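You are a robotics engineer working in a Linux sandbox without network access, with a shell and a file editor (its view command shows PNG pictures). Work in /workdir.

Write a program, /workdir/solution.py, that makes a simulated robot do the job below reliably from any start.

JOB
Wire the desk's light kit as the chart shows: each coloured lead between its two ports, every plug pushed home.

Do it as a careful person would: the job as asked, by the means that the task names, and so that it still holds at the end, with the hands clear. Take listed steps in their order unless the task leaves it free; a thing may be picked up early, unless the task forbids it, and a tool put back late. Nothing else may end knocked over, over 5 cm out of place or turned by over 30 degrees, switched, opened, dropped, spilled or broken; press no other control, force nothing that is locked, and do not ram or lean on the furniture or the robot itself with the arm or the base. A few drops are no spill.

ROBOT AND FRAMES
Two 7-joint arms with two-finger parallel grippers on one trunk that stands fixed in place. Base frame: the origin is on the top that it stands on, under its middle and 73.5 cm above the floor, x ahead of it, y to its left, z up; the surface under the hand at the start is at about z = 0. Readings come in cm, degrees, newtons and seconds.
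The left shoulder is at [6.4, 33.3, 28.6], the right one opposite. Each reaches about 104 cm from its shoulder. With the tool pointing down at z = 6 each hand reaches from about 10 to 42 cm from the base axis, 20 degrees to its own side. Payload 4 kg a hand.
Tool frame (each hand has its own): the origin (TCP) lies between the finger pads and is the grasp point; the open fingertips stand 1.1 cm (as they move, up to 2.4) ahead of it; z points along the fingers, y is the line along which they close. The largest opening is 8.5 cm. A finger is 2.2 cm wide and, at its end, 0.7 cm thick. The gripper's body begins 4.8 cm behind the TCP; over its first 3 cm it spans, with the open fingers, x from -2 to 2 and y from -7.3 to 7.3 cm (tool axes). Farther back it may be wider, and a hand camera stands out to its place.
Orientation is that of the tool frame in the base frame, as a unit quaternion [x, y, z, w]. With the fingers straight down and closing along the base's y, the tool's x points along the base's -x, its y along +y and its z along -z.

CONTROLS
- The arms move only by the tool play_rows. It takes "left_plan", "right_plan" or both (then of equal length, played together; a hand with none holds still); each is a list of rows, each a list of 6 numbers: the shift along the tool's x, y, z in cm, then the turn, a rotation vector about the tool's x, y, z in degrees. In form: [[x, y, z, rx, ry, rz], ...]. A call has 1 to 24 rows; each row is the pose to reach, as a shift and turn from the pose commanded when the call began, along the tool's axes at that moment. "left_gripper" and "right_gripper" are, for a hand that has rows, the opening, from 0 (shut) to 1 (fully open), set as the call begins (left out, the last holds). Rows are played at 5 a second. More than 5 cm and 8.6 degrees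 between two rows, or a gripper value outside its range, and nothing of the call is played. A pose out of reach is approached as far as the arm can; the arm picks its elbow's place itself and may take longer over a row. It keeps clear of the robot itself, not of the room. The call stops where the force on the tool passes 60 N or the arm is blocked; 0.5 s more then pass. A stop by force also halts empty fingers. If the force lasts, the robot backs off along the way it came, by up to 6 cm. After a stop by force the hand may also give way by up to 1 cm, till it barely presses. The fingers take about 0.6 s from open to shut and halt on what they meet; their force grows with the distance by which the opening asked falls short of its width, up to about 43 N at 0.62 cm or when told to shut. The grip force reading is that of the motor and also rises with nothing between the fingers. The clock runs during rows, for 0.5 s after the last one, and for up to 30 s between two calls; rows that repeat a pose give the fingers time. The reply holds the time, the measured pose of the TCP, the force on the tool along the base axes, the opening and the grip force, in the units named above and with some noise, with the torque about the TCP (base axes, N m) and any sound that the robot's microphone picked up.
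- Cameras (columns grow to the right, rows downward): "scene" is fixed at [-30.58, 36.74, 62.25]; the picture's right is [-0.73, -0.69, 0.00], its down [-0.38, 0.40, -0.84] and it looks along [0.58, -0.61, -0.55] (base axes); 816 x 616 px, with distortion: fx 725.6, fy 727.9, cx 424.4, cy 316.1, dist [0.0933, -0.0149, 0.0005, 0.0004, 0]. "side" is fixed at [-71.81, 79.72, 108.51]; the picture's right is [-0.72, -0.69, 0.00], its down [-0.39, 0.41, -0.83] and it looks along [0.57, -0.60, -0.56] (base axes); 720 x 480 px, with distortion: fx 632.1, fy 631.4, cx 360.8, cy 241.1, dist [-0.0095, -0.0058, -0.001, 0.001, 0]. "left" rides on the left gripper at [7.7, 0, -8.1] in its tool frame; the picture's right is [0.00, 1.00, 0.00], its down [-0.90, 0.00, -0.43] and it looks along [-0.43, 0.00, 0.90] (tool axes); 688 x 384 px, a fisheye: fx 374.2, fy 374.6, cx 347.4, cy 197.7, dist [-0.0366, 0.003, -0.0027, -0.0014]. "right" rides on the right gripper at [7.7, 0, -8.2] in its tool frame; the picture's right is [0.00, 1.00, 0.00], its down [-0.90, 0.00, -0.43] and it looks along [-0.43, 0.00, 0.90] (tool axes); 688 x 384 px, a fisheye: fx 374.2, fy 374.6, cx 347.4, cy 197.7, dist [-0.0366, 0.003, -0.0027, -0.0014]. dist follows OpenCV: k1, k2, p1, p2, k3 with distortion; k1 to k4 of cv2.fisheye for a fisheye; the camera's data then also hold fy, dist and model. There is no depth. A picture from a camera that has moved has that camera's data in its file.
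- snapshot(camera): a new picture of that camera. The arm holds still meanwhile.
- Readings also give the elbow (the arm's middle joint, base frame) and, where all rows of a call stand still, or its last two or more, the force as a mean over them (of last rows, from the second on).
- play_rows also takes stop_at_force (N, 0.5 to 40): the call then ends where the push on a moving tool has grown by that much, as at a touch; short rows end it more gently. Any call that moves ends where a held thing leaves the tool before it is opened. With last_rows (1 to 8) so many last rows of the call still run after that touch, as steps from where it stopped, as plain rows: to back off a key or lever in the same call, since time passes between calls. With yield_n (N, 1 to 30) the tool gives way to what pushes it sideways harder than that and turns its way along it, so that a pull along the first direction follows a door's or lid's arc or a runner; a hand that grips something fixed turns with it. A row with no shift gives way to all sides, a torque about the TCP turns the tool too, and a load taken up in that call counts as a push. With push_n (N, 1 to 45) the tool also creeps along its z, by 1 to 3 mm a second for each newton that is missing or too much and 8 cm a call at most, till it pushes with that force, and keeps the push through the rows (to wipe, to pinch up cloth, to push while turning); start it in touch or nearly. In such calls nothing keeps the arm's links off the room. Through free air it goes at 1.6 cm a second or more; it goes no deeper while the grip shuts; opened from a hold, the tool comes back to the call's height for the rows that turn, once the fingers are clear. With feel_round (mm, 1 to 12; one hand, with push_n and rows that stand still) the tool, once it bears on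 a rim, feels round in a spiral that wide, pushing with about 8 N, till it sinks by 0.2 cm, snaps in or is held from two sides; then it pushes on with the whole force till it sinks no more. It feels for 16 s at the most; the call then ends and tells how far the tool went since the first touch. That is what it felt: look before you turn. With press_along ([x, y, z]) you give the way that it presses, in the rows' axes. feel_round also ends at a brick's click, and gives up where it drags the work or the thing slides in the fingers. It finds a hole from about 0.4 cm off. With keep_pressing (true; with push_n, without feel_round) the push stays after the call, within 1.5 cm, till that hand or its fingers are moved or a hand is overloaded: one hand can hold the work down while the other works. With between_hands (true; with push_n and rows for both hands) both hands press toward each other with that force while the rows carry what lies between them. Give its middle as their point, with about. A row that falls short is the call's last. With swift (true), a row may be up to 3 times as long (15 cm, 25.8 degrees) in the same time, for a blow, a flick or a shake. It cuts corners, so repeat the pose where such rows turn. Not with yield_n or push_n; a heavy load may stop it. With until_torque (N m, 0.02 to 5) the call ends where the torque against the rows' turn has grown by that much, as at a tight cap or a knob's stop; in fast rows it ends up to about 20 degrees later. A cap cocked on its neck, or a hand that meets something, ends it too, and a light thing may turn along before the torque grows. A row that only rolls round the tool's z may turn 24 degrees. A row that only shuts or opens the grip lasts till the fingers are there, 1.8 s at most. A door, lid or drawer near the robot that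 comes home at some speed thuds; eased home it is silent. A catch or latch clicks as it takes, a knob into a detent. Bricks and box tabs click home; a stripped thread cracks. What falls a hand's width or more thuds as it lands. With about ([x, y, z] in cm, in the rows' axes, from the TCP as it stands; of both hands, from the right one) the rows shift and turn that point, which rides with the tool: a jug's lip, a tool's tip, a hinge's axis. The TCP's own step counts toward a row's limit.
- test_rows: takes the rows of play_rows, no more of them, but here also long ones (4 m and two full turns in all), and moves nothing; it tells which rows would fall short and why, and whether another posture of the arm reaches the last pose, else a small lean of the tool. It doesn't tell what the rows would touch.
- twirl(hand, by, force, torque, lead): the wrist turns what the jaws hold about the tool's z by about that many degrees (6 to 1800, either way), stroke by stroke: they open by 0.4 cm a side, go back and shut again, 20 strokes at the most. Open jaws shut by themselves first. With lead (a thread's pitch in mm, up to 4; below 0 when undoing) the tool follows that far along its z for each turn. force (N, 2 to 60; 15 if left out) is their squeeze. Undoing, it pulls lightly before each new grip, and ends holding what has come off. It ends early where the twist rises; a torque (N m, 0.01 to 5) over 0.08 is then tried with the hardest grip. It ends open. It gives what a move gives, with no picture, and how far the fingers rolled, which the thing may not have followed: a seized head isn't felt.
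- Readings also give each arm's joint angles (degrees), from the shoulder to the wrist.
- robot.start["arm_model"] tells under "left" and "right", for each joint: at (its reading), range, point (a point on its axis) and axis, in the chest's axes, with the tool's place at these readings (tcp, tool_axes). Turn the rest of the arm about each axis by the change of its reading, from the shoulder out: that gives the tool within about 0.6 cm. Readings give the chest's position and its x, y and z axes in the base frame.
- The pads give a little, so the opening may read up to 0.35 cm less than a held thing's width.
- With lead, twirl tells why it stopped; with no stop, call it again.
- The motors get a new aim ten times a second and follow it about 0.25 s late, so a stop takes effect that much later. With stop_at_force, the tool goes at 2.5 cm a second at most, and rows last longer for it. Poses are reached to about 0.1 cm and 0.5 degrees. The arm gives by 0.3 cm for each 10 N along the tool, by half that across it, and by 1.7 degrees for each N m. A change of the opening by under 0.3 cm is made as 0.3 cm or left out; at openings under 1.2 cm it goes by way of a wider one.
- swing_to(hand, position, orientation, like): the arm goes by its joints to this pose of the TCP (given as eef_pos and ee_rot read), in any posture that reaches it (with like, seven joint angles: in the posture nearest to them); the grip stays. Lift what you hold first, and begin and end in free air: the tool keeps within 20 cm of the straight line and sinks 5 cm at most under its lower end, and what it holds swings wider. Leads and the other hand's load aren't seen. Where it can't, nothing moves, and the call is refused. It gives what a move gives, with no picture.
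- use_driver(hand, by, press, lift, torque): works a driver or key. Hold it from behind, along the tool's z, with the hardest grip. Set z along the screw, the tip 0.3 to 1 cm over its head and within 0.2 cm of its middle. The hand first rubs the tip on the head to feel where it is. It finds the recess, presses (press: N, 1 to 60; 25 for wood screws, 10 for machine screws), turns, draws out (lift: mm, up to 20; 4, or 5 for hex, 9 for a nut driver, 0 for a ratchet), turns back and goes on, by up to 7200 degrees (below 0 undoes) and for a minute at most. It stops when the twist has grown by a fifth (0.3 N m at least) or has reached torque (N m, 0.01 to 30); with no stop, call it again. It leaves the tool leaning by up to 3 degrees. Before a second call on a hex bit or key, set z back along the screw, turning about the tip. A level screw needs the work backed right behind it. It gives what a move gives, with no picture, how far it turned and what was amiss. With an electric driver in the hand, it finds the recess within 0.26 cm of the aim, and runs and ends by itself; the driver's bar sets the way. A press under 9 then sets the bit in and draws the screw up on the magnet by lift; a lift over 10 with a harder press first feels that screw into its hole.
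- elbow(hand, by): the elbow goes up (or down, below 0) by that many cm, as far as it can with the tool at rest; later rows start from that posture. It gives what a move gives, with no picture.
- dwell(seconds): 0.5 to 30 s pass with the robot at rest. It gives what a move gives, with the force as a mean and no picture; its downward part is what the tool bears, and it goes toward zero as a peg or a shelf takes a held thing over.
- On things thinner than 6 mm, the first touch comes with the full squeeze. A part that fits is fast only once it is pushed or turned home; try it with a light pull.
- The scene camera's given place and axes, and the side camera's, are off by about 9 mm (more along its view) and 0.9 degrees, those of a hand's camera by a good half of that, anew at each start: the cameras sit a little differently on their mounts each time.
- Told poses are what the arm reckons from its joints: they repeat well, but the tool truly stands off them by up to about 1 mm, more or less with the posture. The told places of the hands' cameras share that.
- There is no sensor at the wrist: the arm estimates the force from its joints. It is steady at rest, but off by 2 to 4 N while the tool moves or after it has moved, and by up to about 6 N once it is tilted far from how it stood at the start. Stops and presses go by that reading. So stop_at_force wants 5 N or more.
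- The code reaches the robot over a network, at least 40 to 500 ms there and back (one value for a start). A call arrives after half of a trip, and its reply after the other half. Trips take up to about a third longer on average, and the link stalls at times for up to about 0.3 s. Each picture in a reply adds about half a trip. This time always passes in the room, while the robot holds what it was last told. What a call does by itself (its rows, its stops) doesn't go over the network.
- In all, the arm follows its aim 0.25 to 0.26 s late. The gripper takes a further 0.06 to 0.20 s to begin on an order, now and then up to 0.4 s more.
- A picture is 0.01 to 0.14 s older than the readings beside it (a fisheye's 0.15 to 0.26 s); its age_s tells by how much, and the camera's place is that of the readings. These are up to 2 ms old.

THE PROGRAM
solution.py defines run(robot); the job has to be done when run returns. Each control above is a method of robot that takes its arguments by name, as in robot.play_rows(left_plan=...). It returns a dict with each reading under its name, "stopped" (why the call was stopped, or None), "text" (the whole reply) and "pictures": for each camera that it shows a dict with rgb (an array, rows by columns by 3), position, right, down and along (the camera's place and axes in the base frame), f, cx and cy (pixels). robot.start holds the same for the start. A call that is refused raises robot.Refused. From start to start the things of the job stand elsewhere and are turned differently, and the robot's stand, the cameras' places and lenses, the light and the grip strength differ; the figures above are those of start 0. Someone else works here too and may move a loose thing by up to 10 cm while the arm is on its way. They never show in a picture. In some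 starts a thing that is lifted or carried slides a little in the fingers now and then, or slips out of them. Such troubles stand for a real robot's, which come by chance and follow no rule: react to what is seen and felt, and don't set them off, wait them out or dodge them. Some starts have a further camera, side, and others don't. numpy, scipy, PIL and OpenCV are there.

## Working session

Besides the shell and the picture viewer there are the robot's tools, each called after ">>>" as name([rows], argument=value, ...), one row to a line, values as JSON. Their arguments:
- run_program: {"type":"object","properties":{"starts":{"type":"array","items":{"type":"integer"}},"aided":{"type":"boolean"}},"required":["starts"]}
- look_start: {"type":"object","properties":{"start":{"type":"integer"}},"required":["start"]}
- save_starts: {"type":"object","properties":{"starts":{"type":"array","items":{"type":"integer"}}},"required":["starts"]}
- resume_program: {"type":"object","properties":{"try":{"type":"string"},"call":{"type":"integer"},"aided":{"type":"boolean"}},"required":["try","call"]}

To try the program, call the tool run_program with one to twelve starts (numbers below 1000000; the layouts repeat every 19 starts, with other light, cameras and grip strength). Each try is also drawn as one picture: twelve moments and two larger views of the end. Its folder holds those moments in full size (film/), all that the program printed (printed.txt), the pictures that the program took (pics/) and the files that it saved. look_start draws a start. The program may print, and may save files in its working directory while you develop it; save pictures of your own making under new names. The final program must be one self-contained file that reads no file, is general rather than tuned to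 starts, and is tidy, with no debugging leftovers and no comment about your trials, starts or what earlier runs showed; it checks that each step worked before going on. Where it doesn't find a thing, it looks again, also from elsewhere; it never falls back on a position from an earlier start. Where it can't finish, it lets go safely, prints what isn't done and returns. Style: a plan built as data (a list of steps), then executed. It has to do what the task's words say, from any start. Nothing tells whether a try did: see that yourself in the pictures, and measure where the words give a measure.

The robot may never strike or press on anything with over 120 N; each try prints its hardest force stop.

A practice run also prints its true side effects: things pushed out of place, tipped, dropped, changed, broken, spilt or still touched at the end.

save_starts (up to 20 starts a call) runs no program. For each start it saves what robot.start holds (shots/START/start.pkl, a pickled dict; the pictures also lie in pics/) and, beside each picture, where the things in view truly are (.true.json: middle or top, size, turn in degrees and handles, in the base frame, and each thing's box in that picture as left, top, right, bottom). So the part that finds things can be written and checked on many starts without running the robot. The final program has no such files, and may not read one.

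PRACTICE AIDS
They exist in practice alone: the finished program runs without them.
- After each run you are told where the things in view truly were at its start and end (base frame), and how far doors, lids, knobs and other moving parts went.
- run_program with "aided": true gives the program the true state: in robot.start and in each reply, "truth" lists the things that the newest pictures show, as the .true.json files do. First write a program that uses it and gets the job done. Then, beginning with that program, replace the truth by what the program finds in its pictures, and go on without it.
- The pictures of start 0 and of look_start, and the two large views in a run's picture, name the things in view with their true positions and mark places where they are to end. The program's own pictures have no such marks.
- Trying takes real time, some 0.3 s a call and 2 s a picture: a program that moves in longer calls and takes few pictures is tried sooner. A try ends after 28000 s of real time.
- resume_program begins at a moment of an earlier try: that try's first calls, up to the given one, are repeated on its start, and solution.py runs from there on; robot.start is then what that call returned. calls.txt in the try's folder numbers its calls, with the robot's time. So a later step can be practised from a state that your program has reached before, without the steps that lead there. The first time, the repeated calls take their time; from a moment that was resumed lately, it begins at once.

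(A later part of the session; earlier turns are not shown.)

>>> run_program(starts=[186,205,224,243,262,160,163,170,145,133,147,136])

```text
start 186: the program ran to its end; ended at 692 s after 312 calls; force stops 0; side effects: none; picture: runs/016_start186/film.png
truly, at the start (base frame, cm): black lead middle [21.9, -3.8, 0.3]; black plug middle [25.0, 8.3, 0.6], turned -19.0 degrees; black plug middle [24.3, -16.0, 0.6], turned -164.0 degrees; red lead middle [8.2, -7.5, 0.3]; red plug middle [7.9, 5.0, 0.7], turned -3.0 degrees; red plug middle [13.9, -18.7, 0.7], turned -149.0 degrees; yellow lead middle [16.1, -35.8, 0.3]; yellow plug middle [18.9, -23.6, 0.7], turned -17.0 degrees; yellow plug middle [18.9, -48.0, 0.7], turned -163.0 degrees; blue lead middle [22.5, -36.9, 0.3]; blue plug middle [24.8, -24.6, 0.7], turned -15.0 degrees; blue plug middle [25.7, -49.0, 0.7], turned -161.0 degrees; amber bulb middle [36.5, -61.3, 4.7], turned -90.0 degrees; white bulb middle [28.5, -61.3, 4.7], turned -90.0 degrees; end cap middle [37.5, -67.8, 1.4], turned -90.0 degrees; amber bulb middle [20.5, -61.3, 4.7], turned -90.0 degrees
truly, at the end (base frame, cm): black lead middle [18.9, 1.6, 3.0]; black plug middle [26.0, 6.0, 3.7], turned -90.0 degrees; black plug middle [26.0, -2.8, 3.7], turned -90.0 degrees; red lead middle [18.9, -12.9, 2.8]; red plug middle [26.0, -8.8, 3.7], turned -90.0 degrees; red plug middle [26.0, -16.5, 3.7], turned -90.0 degrees; yellow lead middle [19.1, -26.8, 3.0]; yellow plug middle [26.0, -21.0, 3.7], turned -90.0 degrees; yellow plug middle [26.0, -32.0, 3.7], turned -90.0 degrees; blue lead middle [19.4, -31.8, 2.8]; blue plug middle [26.0, -25.5, 3.7], turned -90.0 degrees; blue plug middle [26.0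, -38.1, 3.7], turned -90.0 degrees; white bulb middle [28.5, -61.3, 4.7], turned -90.0 degrees; amber bulb middle [20.5, -61.3, 4.7], turned -90.0 degrees; amber bulb middle [36.5, -61.3, 4.7], turned -90.0 degrees; white bulb middle [12.5, -61.3, 4.7], turned -90.0 degrees
All four leads are wired as the chart shows, with every plug home.

start 205: the program ran to its end; ended at 695 s after 316 calls; force stops 0; side effects: none; picture: runs/016_start205/film.png
truly, at the start (base frame, cm): black lead middle [21.9, -3.8, 0.3]; black plug middle [25.0, 8.3, 0.6], turned -19.0 degrees; black plug middle [24.3, -16.0, 0.6], turned -164.0 degrees; red lead middle [8.2, -7.5, 0.3]; red plug middle [7.9, 5.0, 0.7], turned -3.0 degrees; red plug middle [13.9, -18.7, 0.7], turned -149.0 degrees; yellow lead middle [16.1, -35.8, 0.3]; yellow plug middle [18.9, -23.6, 0.7], turned -17.0 degrees; yellow plug middle [18.9, -48.0, 0.7], turned -163.0 degrees; blue lead middle [22.5, -36.9, 0.3]; blue plug middle [24.8, -24.6, 0.7], turned -15.0 degrees; blue plug middle [25.7, -49.0, 0.7], turned -161.0 degrees; amber bulb middle [36.5, -61.3, 4.7], turned -90.0 degrees; white bulb middle [28.5, -61.3, 4.7], turned -90.0 degrees; amber bulb middle [20.5, -61.3, 4.7], turned -90.0 degrees; bulb holder middle [24.5, -61.3, 1.3], turned -90.0 degrees
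truly, at the end (base frame, cm): black lead middle [18.9, 1.6, 3.0]; black plug middle [26.0, 6.0, 3.7], turned -90.0 degrees; black plug middle [26.0, -2.8, 3.7], turned -90.0 degrees; red lead middle [18.9, -12.9, 2.8]; red plug middle [26.0, -8.8, 3.7], turned -90.0 degrees; red plug middle [26.0, -16.5, 3.7], turned -90.0 degrees; yellow lead middle [19.2, -26.6, 3.2]; yellow plug middle [26.0, -21.0, 3.7], turned -90.0 degrees; yellow plug middle [26.0, -32.0, 3.7], turned -90.0 degrees; blue lead middle [19.4, -31.9, 2.8]; blue plug middle [26.0, -25.5, 3.7], turned -90.0 degrees; blue plug middle [26.0, -38.1, 3.7], turned -90.0 degrees; white bulb middle [28.5, -61.3, 4.7], turned -90.0 degrees; amber bulb middle [20.5, -61.3, 4.7], turned -90.0 degrees; amber bulb middle [36.5, -61.3, 4.7], turned -90.0 degrees; white bulb middle [12.5, -61.3, 4.7], turned -90.0 degrees
All four leads are wired as the chart shows, with every plug home.

start 224: the program ran to its end; ended at 639 s after 316 calls; force stops 0; side effects: none; picture: runs/016_start224/film.png
truly, at the start (base frame, cm): black lead middle [21.9, -3.8, 0.3]; black plug middle [25.0, 8.3, 0.6], turned -19.0 degrees; black plug middle [24.3, -16.0, 0.6], turned -164.0 degrees; red lead middle [8.2, -7.5, 0.3]; red plug middle [7.9, 5.0, 0.7], turned -3.0 degrees; red plug middle [13.9, -18.7, 0.7], turned -149.0 degrees; yellow lead middle [16.1, -35.8, 0.3]; yellow plug middle [18.9, -23.6, 0.7], turned -17.0 degrees; yellow plug middle [18.9, -48.0, 0.7], turned -163.0 degrees; blue lead middle [22.5, -36.9, 0.3]; blue plug middle [24.8, -24.6, 0.7], turned -15.0 degrees; blue plug middle [25.7, -49.0, 0.7], turned -161.0 degrees; amber bulb middle [36.5, -61.3, 4.7],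 turned -90.0 degrees; white bulb middle [28.5, -61.3, 4.7], turned -90.0 degrees; end cap middle [37.5, -67.8, 1.4], turned -90.0 degrees; amber bulb middle [20.5, -61.3, 4.7], turned -90.0 degrees
truly, at the end (base frame, cm): black lead middle [18.9, 1.6, 3.0]; black plug middle [26.0, 6.0, 3.7], turned -90.0 degrees; black plug middle [26.0, -2.8, 3.7], turned -90.0 degrees; red lead middle [18.9, -12.9, 2.8]; red plug middle [26.0, -8.8, 3.7], turned -90.0 degrees; red plug middle [26.0, -16.5, 3.7], turned -90.0 degrees; yellow lead middle [19.1, -26.5, 3.0]; yellow plug middle [26.0, -21.0, 3.7], turned -90.0 degrees; yellow plug middle [26.0, -32.0, 3.7], turned -90.0 degrees; blue lead middle [19.4, -31.9, 2.8]; blue plug middle [26.0, -25.5, 3.7], turned -90.0 degrees; blue plug middle [26.0, -38.1, 3.7], turned -90.0 degrees; white bulb middle [28.5, -61.3, 4.7], turned -90.0 degrees; amber bulb middle [20.5, -61.3, 4.7], turned -90.0 degrees; amber bulb middle [36.5, -61.3, 4.7], turned -90.0 degrees; white bulb middle [12.5, -61.3, 4.7], turned -90.0 degrees
All four leads are wired as the chart shows, with every plug home.

start 243: the program ran to its end; ended at 744 s after 315 calls; force stops 0; side effects: none; picture: runs/016_start243/film.png
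truly, at the start (base frame, cm): black lead middle [21.9, -3.8, 0.3]; black plug middle [25.0, 8.3, 0.6], turned -19.0 degrees; black plug middle [24.3, -16.0, 0.6], turned -164.0 degrees; red lead middle [8.2, -7.5, 0.3]; red plug middle [7.9, 5.0, 0.7], turned -3.0 degrees; red plug middle [13.9, -18.7, 0.7], turned -149.0 degrees; yellow lead middle [16.1, -35.8, 0.3]; yellow plug middle [18.9, -23.6, 0.7], turned -17.0 degrees; yellow plug middle [18.9, -48.0, 0.7], turned -163.0 degrees; blue lead middle [22.5, -36.9, 0.3]; blue plug middle [24.8, -24.6, 0.7], turned -15.0 degrees; blue plug middle [25.7, -49.0, 0.7], turned -161.0 degrees; amber bulb middle [36.5, -61.3, 4.7], turned -90.0 degrees; white bulb middle [28.5, -61.3, 4.7], turned -90.0 degrees; end cap middle [37.5, -67.8, 1.4], turned -90.0 degrees; amber bulb middle [20.5, -61.3, 4.7], turned -90.0 degrees
truly, at the end (base frame, cm): black lead middle [18.9, 1.6, 2.8]; black plug middle [26.0, 6.0, 3.6], turned -90.0 degrees; black plug middle [26.0, -2.8, 3.7], turned -90.0 degrees; red lead middle [18.9, -12.9, 2.8]; red plug middle [26.0, -8.8, 3.7], turned -90.0 degrees; red plug middle [26.0, -16.5, 3.7], turned -90.0 degrees; yellow lead middle [19.1, -26.8, 3.1]; yellow plug middle [26.0, -21.0, 3.7], turned -90.0 degrees; yellow plug middle [26.0, -32.0, 3.7], turned -90.0 degrees; blue lead middle [19.4, -31.9, 2.8]; blue plug middle [26.0, -25.5, 3.7], turned -90.0 degrees; blue plug middle [26.0, -38.1, 3.7], turned -90.0 degrees; white bulb middle [28.5, -61.3, 4.7], turned -90.0 degrees; amber bulb middle [20.5, -61.3, 4.7], turned -90.0 degrees; amber bulb middle [36.5, -61.3, 4.7], turned -90.0 degrees; white bulb middle [12.5, -61.3, 4.7], turned -90.0 degrees
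All four leads are wired as the chart shows, with every plug home.

start 262: the program ran to its end; ended at 748 s after 314 calls; force stops 0; side effects: none; picture: runs/016_start262/film.png
truly, at the start (base frame, cm): black lead middle [21.9, -3.8, 0.3]; black plug middle [25.0, 8.3, 0.6], turned -19.0 degrees; black plug middle [24.3, -16.0, 0.6], turned -164.0 degrees; red lead middle [8.2, -7.5, 0.3]; red plug middle [7.9, 5.0, 0.7], turned -3.0 degrees; red plug middle [13.9, -18.7, 0.7], turned -149.0 degrees; yellow lead middle [16.1, -35.8, 0.3]; yellow plug middle [18.9, -23.6, 0.7], turned -17.0 degrees; yellow plug middle [18.9, -48.0, 0.7], turned -163.0 degrees; blue lead middle [22.5, -36.9, 0.3]; blue plug middle [24.8, -24.6, 0.7], turned -15.0 degrees; blue plug middle [25.7, -49.0, 0.7], turned -161.0 degrees; amber bulb middle [36.5, -61.3, 4.7], turned -90.0 degrees; white bulb middle [28.5, -61.3, 4.7], turned -90.0 degrees; amber bulb middle [20.5, -61.3, 4.7], turned -90.0 degrees; bulb holder middle [24.5, -61.3, 1.3], turned -90.0 degrees
truly, at the end (base frame, cm): black lead middle [18.9, 1.6, 2.9]; black plug middle [26.0, 6.0, 3.6], turned -90.0 degrees; black plug middle [26.0, -2.8, 3.7], turned -90.0 degrees; red lead middle [18.9, -12.9, 2.8]; red plug middle [26.0, -8.8, 3.7], turned -90.0 degrees; red plug middle [26.0, -16.5, 3.7], turned -90.0 degrees; yellow lead middle [19.1, -26.7, 3.0]; yellow plug middle [26.0, -21.0, 3.7], turned -90.0 degrees; yellow plug middle [25.9, -32.0, 3.7], turned -91.0 degrees; blue lead middle [19.4, -31.9, 2.8]; blue plug middle [26.0, -25.5, 3.7], turned -90.0 degrees; blue plug middle [26.0, -38.1, 3.7], turned -90.0 degrees; white bulb middle [28.5, -61.3, 4.7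], turned -90.0 degrees; amber bulb middle [20.5, -61.3, 4.7], turned -90.0 degrees; amber bulb middle [36.5, -61.3, 4.7], turned -90.0 degrees; white bulb middle [12.5, -61.3, 4.7], turned -90.0 degrees
All four leads are wired as the chart shows, with every plug home.

start 160: the program ran to its end; ended at 611 s after 303 calls; force stops 0; side effects: none; picture: runs/016_start160/film.png
truly, at the start (base frame, cm): black lead middle [27.5, -8.2, 0.3]; black plug middle [30.1, 3.9, 0.6], turned -17.0 degrees; black plug middle [30.4, -20.4, 0.6], turned -162.0 degrees; red lead middle [11.8, -13.7, 0.3]; red plug middle [16.7, -2.2, 0.7], turned -27.0 degrees; red plug middle [12.4, -26.2, 0.7], turned -173.0 degrees; yellow lead middle [14.5, -31.5, 0.3]; yellow plug middle [19.5, -20.1, 0.7], turned -28.0 degrees; yellow plug middle [15.0, -44.0, 0.7], turned -173.0 degrees; blue lead middle [24.8, -40.7, 0.3]; blue plug middle [26.5, -28.3, 0.7], turned -12.0 degrees; blue plug middle [28.7, -52.5, 0.7], turned -158.0 degrees; amber bulb middle [41.5, -66.3, 4.7], turned -90.0 degrees; white bulb middle [33.5, -66.3, 4.7], turned -90.0 degrees; amber bulb middle [25.5, -66.3, 4.7], turned -90.0 degrees; end cap middle [42.5, -72.8, 1.4], turned -90.0 degrees
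truly, at the end (base frame, cm): black lead middle [25.1, -5.9, 3.0]; black plug middle [31.0, 1.0, 3.7], turned -89.0 degrees; black plug middle [31.0, -7.8, 3.7], turned -90.0 degrees; red lead middle [24.7, -15.4, 3.2]; red plug middle [31.0, -13.8, 3.7], turned -91.0 degrees; red plug middle [31.0, -21.5, 3.7], turned -91.0 degrees; yellow lead middle [24.1, -31.4, 3.1]; yellow plug middle [31.0, -26.0, 3.7], turned -90.0 degrees; yellow plug middle [31.0, -37.0, 3.7], turned -90.0 degrees; blue lead middle [24.4, -36.8, 2.9]; blue plug middle [31.0, -30.5, 3.7], turned -90.0 degrees; blue plug middle [31.0, -43.1, 3.7], turned -90.0 degrees; amber bulb middle [25.5, -66.3, 4.7], turned -90.0 degrees; white bulb middle [33.5, -66.3, 4.7], turned -90.0 degrees; white bulb middle [17.5, -66.3, 4.7], turned -90.0 degrees; amber bulb middle [41.5, -66.3, 4.7], turned -90.0 degrees
All four leads are wired as the chart shows, with every plug home.

start 163: the program ran to its end; ended at 616 s after 268 calls; force stops 0; side effects: none; picture: runs/016_start163/film.png
truly, at the start (base frame, cm): black lead middle [26.9, -3.0, 0.3]; black plug middle [30.6, 9.0, 0.6], turned -21.0 degrees; black plug middle [28.8, -15.3, 0.6], turned -167.0 degrees; red lead middle [17.5, -3.7, 0.3]; red plug middle [19.8, 8.6, 0.7], turned -15.0 degrees; red plug middle [20.7, -15.8, 0.7], turned -161.0 degrees; yellow lead middle [17.2, -35.7, 0.3]; yellow plug middle [21.9, -24.2, 0.7], turned -24.0 degrees; yellow plug middle [17.9, -48.1, 0.7], turned -171.0 degrees; blue lead middle [18.1, -29.3, 0.5]; blue plug middle [13.9, -17.5, 0.7], turned 14.0 degrees; blue plug middle [26.9, -38.3, 0.7], turned -133.0 degrees; amber bulb middle [41.5, -61.3, 4.7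], turned -90.0 degrees; white bulb middle [33.5, -61.3, 4.7], turned -90.0 degrees; end cap middle [42.5, -67.8, 1.4], turned -90.0 degrees; amber bulb middle [25.5, -61.3, 4.7], turned -90.0 degrees
truly, at the end (base frame, cm): black lead middle [25.1, -0.8, 2.8]; black plug middle [31.0, 6.0, 3.7], turned -90.0 degrees; black plug middle [31.0, -2.8, 3.7], turned -90.0 degrees; red lead middle [24.7, -10.4, 3.0]; red plug middle [31.0, -8.8, 3.7], turned -90.0 degrees; red plug middle [31.0, -16.5, 3.7], turned -90.0 degrees; yellow lead middle [24.1, -26.5, 3.1]; yellow plug middle [31.0, -21.0, 3.7], turned -90.0 degrees; yellow plug middle [31.0, -32.0, 3.7], turned -90.0 degrees; blue lead middle [24.4, -31.9, 2.9]; blue plug middle [31.0, -25.5, 3.7], turned -90.0 degrees; blue plug middle [31.0, -38.1, 3.7], turned -90.0 degrees; amber bulb middle [25.5, -61.3, 4.7], turned -90.0 degrees; white bulb middle [33.5, -61.3, 4.7], turned -90.0 degrees; white bulb middle [17.5, -61.3, 4.7], turned -90.0 degrees; amber bulb middle [41.5, -61.3, 4.7], turned -90.0 degrees
All four leads are wired as the chart shows, with every plug home.

start 170: the program ran to its end; ended at 652 s after 307 calls; force stops 0; side effects: none; picture: runs/016_start170/film.png
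truly, at the start (base frame, cm): black lead middle [26.5, -3.4, 0.3]; black plug middle [28.5, 8.9, 0.6], turned -14.0 degrees; black plug middle [30.1, -15.4, 0.6], turned -159.0 degrees; red lead middle [15.7, -3.6, 0.3]; red plug middle [21.4, 7.5, 0.7], turned -32.0 degrees; red plug middle [15.3, -16.1, 0.7], turned -177.0 degrees; yellow lead middle [17.3, -32.0, 0.3]; yellow plug middle [22.2, -20.5, 0.7], turned -28.0 degrees; yellow plug middle [17.8, -44.5, 0.7], turned -173.0 degrees; blue lead middle [24.6, -35.1, 0.3]; blue plug middle [28.5, -23.2, 0.7], turned -23.0 degrees; blue plug middle [26.1, -47.5, 0.7], turned -169.0 degrees; amber bulb middle [41.5, -61.3, 4.7], turned -90.0 degrees; white bulb middle [33.5, -61.3, 4.7], turned -90.0 degrees; end cap middle [42.5, -67.8, 1.4], turned -90.0 degrees; amber bulb middle [25.5, -61.3, 4.7], turned -90.0 degrees
truly, at the end (base frame, cm): black lead middle [25.1, -0.9, 3.0]; black plug middle [31.0, 6.0, 3.7], turned -90.0 degrees; black plug middle [31.0, -2.8, 3.7], turned -90.0 degrees; red lead middle [24.7, -10.4, 3.2]; red plug middle [31.0, -8.8, 3.7], turned -91.0 degrees; red plug middle [31.0, -16.5, 3.7], turned -90.0 degrees; yellow lead middle [24.3, -25.9, 3.1]; yellow plug middle [31.0, -21.0, 3.7], turned -90.0 degrees; yellow plug middle [31.0, -32.0, 3.7], turned -90.0 degrees; blue lead middle [24.4, -31.9, 2.9]; blue plug middle [31.0, -25.5, 3.7], turned -90.0 degrees; blue plug middle [31.0, -38.1, 3.7], turned -90.0 degrees; amber bulb middle [25.5, -61.3, 4.7], turned -90.0 degrees; white bulb middle [33.5, -61.3, 4.7], turned -90.0 degrees; white bulb middle [17.5, -61.3, 4.7], turned -90.0 degrees; amber bulb middle [41.5, -61.3, 4.7], turned -90.0 degrees
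All four leads are wired as the chart shows, with every plug home.

start 145: the program ran to its end; ended at 643 s after 289 calls; force stops 0; side effects: none; picture: runs/016_start145/film.png
truly, at the start (base frame, cm): black lead middle [25.0, -13.2, 0.3]; black plug middle [27.8, -1.0, 0.6], turned -17.0 degrees; black plug middle [27.8, -25.4, 0.6], turned -163.0 degrees; red lead middle [18.5, -10.5, 0.3]; red plug middle [23.4, 1.0, 0.7], turned -27.0 degrees; red plug middle [19.1, -23.0, 0.7], turned -173.0 degrees; yellow lead middle [17.6, -45.0, 0.3]; yellow plug middle [19.6, -32.7, 0.7], turned -14.0 degrees; yellow plug middle [21.0, -57.0, 0.7], turned -160.0 degrees; blue lead middle [24.6, -46.1, 0.3]; blue plug middle [29.5, -34.6, 0.7], turned -27.0 degrees; blue plug middle [25.2, -58.5, 0.7], turned -173.0 degrees; amber bulb middle [41.5, -71.3, 4.7], turned -90.0 degrees; white bulb middle [33.5, -71.3, 4.7], turned -90.0 degrees; amber bulb middle [25.5, -71.3, 4.7], turned -90.0 degrees; end cap middle [42.5, -77.8, 1.4], turned -90.0 degrees
truly, at the end (base frame, cm): black lead middle [24.6, -10.2, 2.8]; black plug middle [31.0, -4.0, 3.7], turned -90.0 degrees; black plug middle [31.0, -12.8, 3.7], turned -90.0 degrees; red lead middle [25.2, -19.9, 3.2]; red plug middle [31.0, -18.8, 3.7], turned -90.0 degrees; red plug middle [31.0, -26.5, 3.7], turned -91.0 degrees; yellow lead middle [24.1, -36.5, 3.0]; yellow plug middle [31.0, -31.0, 3.7], turned -89.0 degrees; yellow plug middle [31.0, -42.0, 3.7], turned -90.0 degrees; blue lead middle [24.4, -41.9, 2.8]; blue plug middle [31.0, -35.5, 3.7], turned -90.0 degrees; blue plug middle [31.0, -48.1, 3.7], turned -90.0 degrees; amber bulb middle [25.5, -71.3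, 4.7], turned -90.0 degrees; white bulb middle [33.5, -71.3, 4.7], turned -90.0 degrees; white bulb middle [17.5, -71.3, 4.7], turned -90.0 degrees; amber bulb middle [41.5, -71.3, 4.7], turned -90.0 degrees
All four leads are wired as the chart shows, with every plug home.

start 133: the program ran to its end; ended at 622 s after 296 calls; force stops 0; side effects: none; picture: runs/016_start133/film.png
truly, at the start (base frame, cm): black lead middle [15.4, -0.6, 0.3]; black plug middle [17.2, 11.8, 0.6], turned -13.0 degrees; black plug middle [19.2, -12.5, 0.6], turned -158.0 degrees; red lead middle [21.1, 1.2, 0.3]; red plug middle [23.9, 13.4, 0.7], turned -17.0 degrees; red plug middle [23.9, -11.0, 0.7], turned -163.0 degrees; yellow lead middle [18.2, -31.8, 0.3]; yellow plug middle [19.9, -19.5, 0.7], turned -12.0 degrees; yellow plug middle [22.0, -43.8, 0.7], turned -158.0 degrees; blue lead middle [26.5, -16.4, 0.3]; blue plug middle [29.9, -4.3, 0.7], turned -20.0 degrees; blue plug middle [28.6, -28.7, 0.7], turned -166.0 degrees; white bulb middle [33.5, -56.3, 4.7], turned -90.0 degrees; amber bulb middle [41.5, -56.3, 4.7], turned -90.0 degrees; amber bulb middle [25.5, -56.3, 4.7], turned -90.0 degrees; white bulb middle [17.5, -56.3, 4.7], turned -90.0 degrees
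truly, at the end (base frame, cm): black lead middle [25.4, 6.6, 3.5]; black plug middle [31.0, 11.0, 3.7], turned -90.0 degrees; black plug middle [31.0, 2.2, 3.7], turned -90.0 degrees; red lead middle [26.4, -11.6, 3.7]; red plug middle [31.0, -3.8, 3.7], turned -89.0 degrees; red plug middle [31.0, -11.6, 3.7], turned -86.0 degrees; yellow lead middle [24.2, -21.6, 2.5]; yellow plug middle [31.0, -16.0, 3.7], turned -90.0 degrees; yellow plug middle [31.0, -27.0, 3.7], turned -90.0 degrees; blue lead middle [26.4, -23.3, 3.6]; blue plug middle [30.9, -20.2, 3.7], turned -98.0 degrees; blue plug middle [30.9, -32.8, 3.7], turned -100.0 degrees; amber bulb middle [25.5, -56.3, 4.7], turned -90.0 degrees; white bulb middle [33.5, -56.3, 4.7], turned -90.0 degrees; white bulb middle [17.5, -56.3, 4.7], turned -90.0 degrees; amber bulb middle [41.5, -56.3, 4.7], turned -90.0 degrees
All four leads are wired as the chart shows, with every plug home.

start 147: the program ran to its end; ended at 496 s after 256 calls; force stops 0; side effects: none; picture: runs/016_start147/film.png
truly, at the start (base frame, cm): black lead middle [26.9, 1.7, 0.3]; black plug middle [29.7, 13.9, 0.6], turned -17.0 degrees; black plug middle [29.6, -10.5, 0.6], turned -163.0 degrees; red lead middle [10.8, -6.0, 0.3]; red plug middle [16.2, 5.3, 0.7], turned -30.0 degrees; red plug middle [10.8, -18.5, 0.7], turned -176.0 degrees; yellow lead middle [13.5, -20.5, 0.3]; yellow plug middle [15.4, -8.2, 0.7], turned -13.0 degrees; yellow plug middle [17.1, -32.5, 0.7], turned -159.0 degrees; blue lead middle [25.0, -29.0, 0.3]; blue plug middle [29.5, -17.3, 0.7], turned -26.0 degrees; blue plug middle [25.9, -41.4, 0.7], turned -171.0 degrees; amber bulb middle [41.5, -56.3, 4.7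], turned -90.0 degrees; white bulb middle [33.5, -56.3, 4.7], turned -90.0 degrees; end cap middle [42.5, -62.8, 1.4], turned -90.0 degrees; amber bulb middle [25.5, -56.3, 4.7], turned -90.0 degrees
truly, at the end (base frame, cm): black lead middle [25.0, 4.1, 2.9]; black plug middle [31.0, 10.9, 3.7], turned -88.0 degrees; black plug middle [31.0, 2.2, 3.7], turned -90.0 degrees; red lead middle [24.7, -5.4, 3.2]; red plug middle [31.0, -3.8, 3.7], turned -91.0 degrees; red plug middle [31.0, -11.5, 3.7], turned -90.0 degrees; yellow lead middle [24.1, -21.4, 3.1]; yellow plug middle [31.0, -16.0, 3.7], turned -90.0 degrees; yellow plug middle [31.0, -27.0, 3.7], turned -90.0 degrees; blue lead middle [24.4, -26.9, 2.9]; blue plug middle [31.0, -20.5, 3.7], turned -89.0 degrees; blue plug middle [31.0, -33.1, 3.7], turned -90.0 degrees; amber bulb middle [25.5, -56.3, 4.7], turned -90.0 degrees; white bulb middle [33.5, -56.3, 4.7], turned -90.0 degrees; white bulb middle [17.5, -56.3, 4.7], turned -90.0 degrees; amber bulb middle [41.5, -56.3, 4.7], turned -90.0 degrees
All four leads are wired as the chart shows, with every plug home.

start 136: the program ran to its end; ended at 610 s after 302 calls; force stops 0; side effects: none; picture: runs/016_start136/film.png
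truly, at the start (base frame, cm): black lead middle [13.3, -5.2, 0.3]; black plug middle [14.6, 7.2, 0.6], turned -10.0 degrees; black plug middle [17.5, -16.9, 0.6], turned -156.0 degrees; red lead middle [18.7, 8.3, 0.3]; red plug middle [20.1, 20.7, 0.7], turned -11.0 degrees; red plug middle [22.6, -3.5, 0.7], turned -157.0 degrees; yellow lead middle [11.8, -18.1, 0.4]; yellow plug middle [15.9, -6.3, 0.7], turned -24.0 degrees; yellow plug middle [13.3, -30.5, 0.7], turned -169.0 degrees; blue lead middle [26.1, -25.0, 0.3]; blue plug middle [30.1, -13.2, 0.7], turned -23.0 degrees; blue plug middle [27.6, -37.4, 0.7], turned -169.0 degrees; amber bulb middle [41.5, -51.3, 4.7], turned -90.0 degrees; white bulb middle [33.5, -51.3, 4.7], turned -90.0 degrees; end cap middle [42.5, -57.8, 1.4], turned -90.0 degrees; amber bulb middle [25.5, -51.3, 4.7], turned -90.0 degrees
truly, at the end (base frame, cm): black lead middle [24.0, 11.3, 2.4]; black plug middle [31.0, 16.0, 3.7], turned -90.0 degrees; black plug middle [31.0, 7.2, 3.7], turned -90.0 degrees; red lead middle [23.9, -2.6, 3.0]; red plug middle [31.0, 1.2, 3.7], turned -90.0 degrees; red plug middle [31.0, -6.5, 3.7], turned -90.0 degrees; yellow lead middle [24.1, -16.3, 2.9]; yellow plug middle [31.0, -11.0, 3.7], turned -90.0 degrees; yellow plug middle [31.0, -22.0, 3.7], turned -90.0 degrees; blue lead middle [24.4, -21.7, 2.7]; blue plug middle [31.0, -15.5, 3.7], turned -90.0 degrees; blue plug middle [31.0, -28.1, 3.7], turned -90.0 degrees; amber bulb middle [25.5, -51.3, 4.7], turned -90.0 degrees; white bulb middle [33.5, -51.3, 4.7], turned -90.0 degrees; white bulb middle [17.5, -51.3, 4.7], turned -90.0 degrees; amber bulb middle [41.5, -51.3, 4.7], turned -90.0 degrees
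All four leads are wired as the chart shows, with every plug home.
```

```bash
cd /workdir && cp -r src old/src_016 && python sm.py 016 | cut -c1-200; ls runs/016_start133 runs/016_start133/film
```

```text
== 016_start133
    0.20945378073042972  [ 0.19, 0.57, 0.4 , -0.54, -0.61, -0.19] ,  [ 32.43, -16.02, -0.08]  [ 0.39, -0.23, 0.34, 0.38, 0.16, -0.27] ,  [ 32.5 , -16.02, -0.08] 0.03452701788072936
 yel DIMMER A l 20,-19,78 R o2.8 |t0.48 |p-0.03
 red DIMMER IN l 24,-11,-73 R o2.3 |t0.45 |p-0.03
 bla POWER USB l 19,-13,-68 R o2.6 |t0.46 |p-0.06
 red SHIFT>20,-2 l 21,5,81 F o2.2
 bla SHIFT cord 15,-2>21,-7 l 6,1,174 F~ o1.7 |c 0.100
 bla PAD l 10,-8,-171 R~ o3.1 |t0.44 |p-0.06
 blu SHIFT cord 25,-20>22,-23 l 30,-4,70 F o1.7 |c 1.110
 yel SPOT l 19,-32,-91 R~ o2.8 |tilt -5.2 q0.97 |t0.38 |p-0.09
 blu DIMMER B l 26,-9,56 R o2.3 |t0.46 |p-0.01
 blu STRIP l 27,-32,-36 R o2.8 |t0.42 |p-0.06
 red POWER 12 V l 12,-23,178 F~ o2.8 |tilt -11.4 q0.98 |t0.19 |p-0.26
== 016_start136
    0.19949413560693913  [ 0.37, 0.52, 0.58, -0.25, 0.14, 0.34] ,  [ 32.48, -11.11, -0.13]  [ 0.01, 0.08, -0.38, -0.53, -0.25, -0.28] ,  [ 32.44, -11.09, -0.13] 0.032723622929222984
 red DIMMER IN l 23,-4,-67 R o2.8 |t0.57 |p0.0
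 red POWER 12 V l 18,10,92 R o2.3 |t0.51 |p0.03
 bla POWER USB l 17,-17,-65 R o3.1 |t0.44 |p-0.08
 yel SPOT l 14,-19,-95 R~ o2.8 |t0.53 |p-0.04
 bla SHIFT cord 15,-2>15,11 l 11,-1,166 F~ o1.7 |c 1.110
 bla PAD r 10,13,147 R o3.1 |tilt -5.7 q0.92 |t0.45 |p-0.0
 blu SHIFT cord 25,-25>17,-21 l 30,-13,68 R~ o1.7 |c 0.100
 blu DIMMER B l 27,-15,24 R o2.8 |t0.44 |p-0.04
 blu STRIP l 22,-32,-76 R o2.8 |t0.5 |p-0.06
 yel SHIFT cord 20,-11>16,-13 l 20,-4,86 F o1.7 |c -0.24
 yel DIMMER A l 16,-6,99 R o2.8 |t0.49 |p0.02
== 016_start145
    0.25442156643864833  [ 0.1 , -0.08, 0.67, -0.02, 0.14, -0.24] ,  [ 32.48, -30.94, 0.19]  [ 0.92, 0.37, -0.9 , 0.21, -0.09, -0.19] ,  [ 32.5 , -30.86, 0.19] 0.049522566663703214
 blu STRIP r 25,-59,-84 R o2.3 |held x-0.05 z-0.14 p0.0 q0.97 |t0.51 |p0.03
 blu SHIFT cord 26,-37>23,-36 l 29,-34,38 R~ o1.7 |c 0.050
 blu DIMMER B l 25,-34,50 R o2.8 r-10 |t0.53 |p0.08
 yel SPOT r 21,-57,-70 R o2.8 |t0.46 |p-0.04
 yel DIMMER A l 18,-28,82 R~ o2.8 |t0.56 |p0.06
 red POWER 12 V l 23,1,64 R o2.8 |t0.47 |p-0.01
 bla SHIFT cord 23,-12>15,-16 l 28,-25,-72 F o1.7 |c 1.110
 bla POWER USB l 23,-26,-35 R o3.1 |t0.41 |p-0.03
 bla PAD l 17,-2,80 R o3.1 |tilt -4.2 q0.92 |t0.47 |p-0.04
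 red DIMMER IN l 11,-20,-128 R~ o2.8 |t0.48 |p-0.02
== 016_start147
    0.24095132820544432  [ 0.47, 0.17, 0.47, 0.03, -0.15, -0.4 ] ,  [ 32.55, -15.99, 0. ]  [-0.57, -0.17, -0.28, -0.61, -0.7 , -0.02] ,  [ 32.46, -15.96, 0. ] 0.056134817867088405
 blu STRIP l 26,-41,-81 R~ o2.8 |t0.42 |p-0.08
 blu DIMMER B l 28,-18,44 R~ o2.8 |t0.38 |p-0.07
 yel DIMMER A l 16,-8,77 R o2.8 |t0.49 |p0.0
 yel SPOT l 18,-32,-97 R~ o2.8 |t0.37 |p-0.1
 red POWER 12 V l 16,5,61 R o2.8 |t0.43 |p-0.04
 bla SHIFT cord 25,1>19,-1 l 30,-11,-72 R o1.7 |c 0.200
 bla POWER USB l 24,-11,-59 R o3.1 |tilt 4.0 q0.95 |held x-0.03 z-0.13 p0.0 q0.96 |t0.43 |p-0.03
 red DIMMER IN l 12,-7,-123 R o2.8 |t0.45 |p-0.01
 bla PAD l 20,10,76 R o3.1 |t-0.01
== 016_start160
    0.21338784729946375  [-0.1 , -0.17, 0.43, 0.16, 0.47, -0.26] ,  [ 32.37, -26.03, -0.09]  [-0.1 , -0.04, -0.41, -0.49, -0.26, -0.52] ,  [ 32.49, -25.99, -0.09] 0.02443296401188353
 blu DIMMER B l 26,-28,78 R~ o2.8 |t0.41 |p-0.04
 blu STRIP r 25,-47,-62 R~ o2.8 |t0.44 |p-0.04
 yel DIMMER A l 20,-20,63 R o2.8 |t0.44 |p-0.03
 yel SHIFT cord 19,-30>19,-27 l 16,-42,-106 F~ o1.7 |c -0.09
 yel SHIFT cord 18,-28>19,-31 l 17,-38,-95 F~ o1.7 |c 1.110
 yel SPOT l 18,-41,-100 R~ o2.8 r-10 |t0.38 |p-0.08
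 red POWER 12 V l 17,-2,63 R o2.8 |t0.42 |p-0.02
 bla SHIFT cord 26,-10>17,-10 l 30,-21,-72 F~ o1.7 |c -0.09
 bla POWER USB l 24,-19,-47 R o3.1 |t0.44 |p-0.02
 red DIMMER IN l 12,-18,-120 R~ o2.8 |t0.48 |p-0.06
 bla PAD l 18,-0,85 R o3.1 |t0.04
== 016_start163
    0.17882582041634382  [ 0.28, 0.08, 0.28, -0.55, 0.24, -0.4 ] ,  [ 32.42, -21.02, -0.06]  [ 0.07, 0.47, -0.12, -0.11, -0.19, 0.06] ,  [ 32.5 , -20.97, -0.06] 0.02525788100847797
 blu STRIP l 27,-38,-44 R~ o2.8 r-10 |t0.72 |p-0.09
 red POWER 12 V l 20,9,76 R o2.8 |t0.48 |p0.01
 blu DIMMER B l 15,-23,110 F~ o2.8 |t0.63 |p-0.09
 yel SPOT r 18,-48,-82 R~ o2.8 |t0.42 |p-0.06
 bla SHIFT cord 25,-5>20,-5 r 29,-15,-76 R o1.7 |c 0.050
 bla POWER USB r 24,-16,-72 R~ o3.1 |t0.39 |p-0.12
 red DIMMER IN l 14,-13,-112 R o2.8 |t0.39 |p-0.03
 bla PAD l 23,7,62 R o3.1 |t0.6 |p-0.06
 yel DIMMER A l 22,-24,45 R o2.8 |t0.45 |p0.0
== 016_start170
    0.2298775583005098  [-0.28, 0.57, 0.63, 0.11, -0.63, 0.05] ,  [ 32.51, -21.02, 0. ]  [ 0.1 , -0.27, -0.16, -0.22, -0.22, 0.02] ,  [ 32.42, -21.02, 0. ] 0.027379314416240724
 blu STRIP r 26,-47,-79 R~ o2.8 |t0.51 |p-0.02
 blu DIMMER B l 28,-23,45 R~ o2.8 |t0.51 |p0.05
 yel DIMMER A l 22,-20,63 R o2.8 |t0.5 |p0.01
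 red POWER 12 V l 21,8,59 R o2.8 |t0.43 |p-0.03
 yel SHIFT cord 19,-26>21,-22 l 17,-37,-98 F~ o1.7 |c 0.050
 yel SHIFT cord 20,-21>21,-25 l 20,-34,-88 F~ o1.7 |c 0.100
 yel SPOT l 19,-36,-98 R o2.3 |t0.57 |p0.07
 bla SHIFT cord 25,-5>15,-5 l 30,-15,-68 R o1.7 |c 0.050
 bla POWER USB l 22,-15,-55 R o3.1 |t0.48 |p-0.01
 red DIMMER IN l 12,-12,-122 R o2.8 |t0.42 |p-0.01
 bla PAD l 16,4,95 R o3.1 |t0.61 |p-0.02
== 016_start186
    0.19877627475935522  [ 0.76, 0.05, -0.51, -0.48, -0.57, -0.5 ] ,  [ 27.45, -20.95, 0.14]  [ 0.05, 0.15, -0.27, -0.37, -0.28, 0.37] ,  [ 27.51, -20.96, 0.14] 0.02704744089593901
 bla SHIFT cord 20,-4>16,-5 l 25,9,69 F o1.7 |c 0.050
 bla PAD l 20,7,58 R o3.1 |tilt -6.2 q0.94 |t0.43 |p-0.09
 bla POWER USB l 19,-10,-65 R o3.1 |t0.51 |p-0.07
 red DIMMER IN l 14,-19,-60 R o2.8 |t0.43 |p-0.03
 red POWER 12 V l 9,-1,115 F~ o2.8 |t0.22 |p-0.25
 yel SPOT r 19,-48,-73 R~ o2.8 |t0.55 |p0.01
 blu SHIFT cord 22,-41>18,-40 l 26,-49,-71 R~ o1.7 |c 0.100
 blu STRIP r 22,-49,-74 R~ o2.8 |t0.66 |p0.06
 blu DIMMER B l 23,-25,34 R o2.8 |t0.47 |p-0.01
 yel SHIFT>12,-18 l 17,-18,60 R o2.2
 yel DIMMER A l 12,-17,73 R o2.8 |t0.51 |p0.03
== 016_start205
    0.18615841551914503  [ 0.68, 0.62, 0.8 , -0.14, -0.22, -0.05] ,  [ 27.44, -21.03, 0.03]  [-0.1 , -0.31, 0.51, 0.17, 0.03, -0.55] ,  [ 27.47, -21.06, 0.03] 0.029255343754561906
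 bla SHIFT cord 20,-4>13,-8 l 25,8,70 R o1.7 |c 1.110
 bla PAD l 18,4,58 R o3.1 |t0.44 |p-0.05
 bla POWER USB l 17,-10,-72 R o3.1 |t0.45 |p0.02
 red DIMMER IN l 14,-19,-59 R o2.8 |t0.48 |p-0.02
 red POWER 12 V l 9,-1,113 F~ o2.8 |t0.32 |p-0.11
 yel SPOT r 19,-48,-73 R~ o2.8 |t0.49 |p-0.04
 blu SHIFT cord 22,-41>19,-41 l 26,-49,-71 R~ o1.7 |c 1.110
 blu STRIP r 21,-51,-83 R~ o2.8 |t0.56 |p-0.02
 blu DIMMER B l 23,-26,32 R o2.8 |t0.4 |p-0.02
 yel SHIFT cord 16,-22>11,-20 l 17,-18,60 R~ o1.7 |c 1.110
 yel DIMMER A l 14,-18,52 R o2.8 |t0.55 |p-0.0
== 016_start224
    0.20203316619474876  [-0. , 0.17, 1.43, 0.43, -0.07, -0.13] ,  [ 27.5 , -21. , -0.01]  [ 0.1 , 0.5 , -0.16, -0.34, -0.02, -0.19] ,  [ 27.45, -20.97, -0.01] 0.04901485484497194
 bla SHIFT cord 20,-4>16,-5 l 25,9,70 F o1.7 |c 0.050
 bla PAD l 20,7,62 R o3.1 |t0.61 |p-0.03
 bla POWER USB l 19,-10,-65 R o3.1 |held x-0.09 z-0.06 p0.0 q0.79 |t0.48 |p-0.0
 red DIMMER IN l 14,-19,-60 R o2.8 |t0.44 |p-0.01
 red POWER 12 V l 9,-1,115 F~ o2.8 |t0.38 |p-0.14
 yel SPOT r 19,-48,-73 R~ o2.8 |t0.46 |p-0.03
 blu SHIFT cord 22,-41>20,-41 l 26,-49,-71 R~ o1.7 |c -0.04
 blu STRIP r 21,-50,-88 R~ o2.8 |t0.46 |p-0.08
 blu DIMMER B l 24,-25,34 R o2.8 |t0.53 |p0.03
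 yel SHIFT>14,-18 l 17,-18,59 R o2.2
 yel DIMMER A l 14,-18,80 R o2.8 |t0.46 |p0.0
== 016_start243
    0.18546956317304739  [-0.03, 0.27, -0.36, -0.48, -0.2 , -0.11] ,  [ 27.52, -20.97, 0.16]  [ 0.6 , 0.42, 0.23, 0.03, -0.43, 0.71] ,  [ 27.53, -20.98, 0.16] 0.026208049677471333
 bla SHIFT cord 20,-3>17,-4 l 25,9,70 R o1.7 |c 1.110
 bla PAD l 17,8,91 R o3.1 |tilt -9.6 q0.94 |held x-0.23 z-0.19 p0.0 q0.96 |t0.92 |f-0.18
 bla POWER USB l 20,-10,-63 R o3.1 |t0.43 |p-0.02
 red DIMMER IN l 14,-19,-59 R o2.8 |t0.51 |p0.01
 red POWER 12 V l 9,-1,114 F~ o2.8 |t0.27 |p-0.21
 yel SPOT r 19,-48,-73 R~ o2.8 |t0.6 |p0.09
 blu SHIFT cord 22,-41>19,-41 l 26,-49,-70 R~ o1.7 |c 0.100
 blu STRIP r 21,-50,-89 R~ o2.8 |t0.62 |p0.12
 blu DIMMER B l 24,-25,33 R o2.8 |t0.5 |p0.01
 yel SHIFT>13,-18 l 17,-19,60 R o2.2
 yel DIMMER A l 13,-18,69 R o2.8 |t0.51 |p0.05
== 016_start262
    0.18605394603764877  [ 0.24, 0.5 , -0.59, -0.39, -0.19, -0. ] ,  [ 27.49, -20.98, 0.06]  [ 0.14, 0.01, -0.41, -0.69, -0.11, 0.41] ,  [ 27.52, -20.91, 0.06] 0.02019725689327227
 bla SHIFT cord 20,-3>17,-4 l 25,9,70 R o1.7 |c 0.100
 bla PAD l 18,8,88 R o3.1 |tilt -7.7 q0.95 |t0.41 |p-0.08
 bla POWER USB l 19,-10,-62 R o3.1 |tilt 5.9 q0.97 |t0.42 |p-0.03
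 red DIMMER IN l 14,-19,-59 R o2.8 |t0.46 |p0.0
 red POWER 12 V l 9,-1,115 F~ o2.8 |t0.28 |p-0.2
 yel SPOT r 19,-48,-73 R~ o2.8 |t0.08
 blu SHIFT cord 22,-41>19,-39 l 26,-49,-70 R~ o1.7 |c 0.100
 blu STRIP r 18,-48,-100 R~ o2.8 |t0.4 |p-0.05
 blu DIMMER B l 24,-24,38 R~ o2.8 |t0.49 |p-0.01
 yel SHIFT>12,-18 l 18,-19,59 R o2.2
 yel DIMMER A l 12,-18,71 R~ o2.8 |t0.52 |p0.03
runs/016_start133:
calls.txt
film
film.png
log.txt
pics
printed.txt
shots.stream
solution.py

runs/016_start133/film:
00_0s.png
01_28s.png
02_53s.png
03_87s.png
04_119s.png
05_151s.png
06_190s.png
07_239s.png
08_302s.png
09_401s.png
10_503s.png
11_622s.png
```

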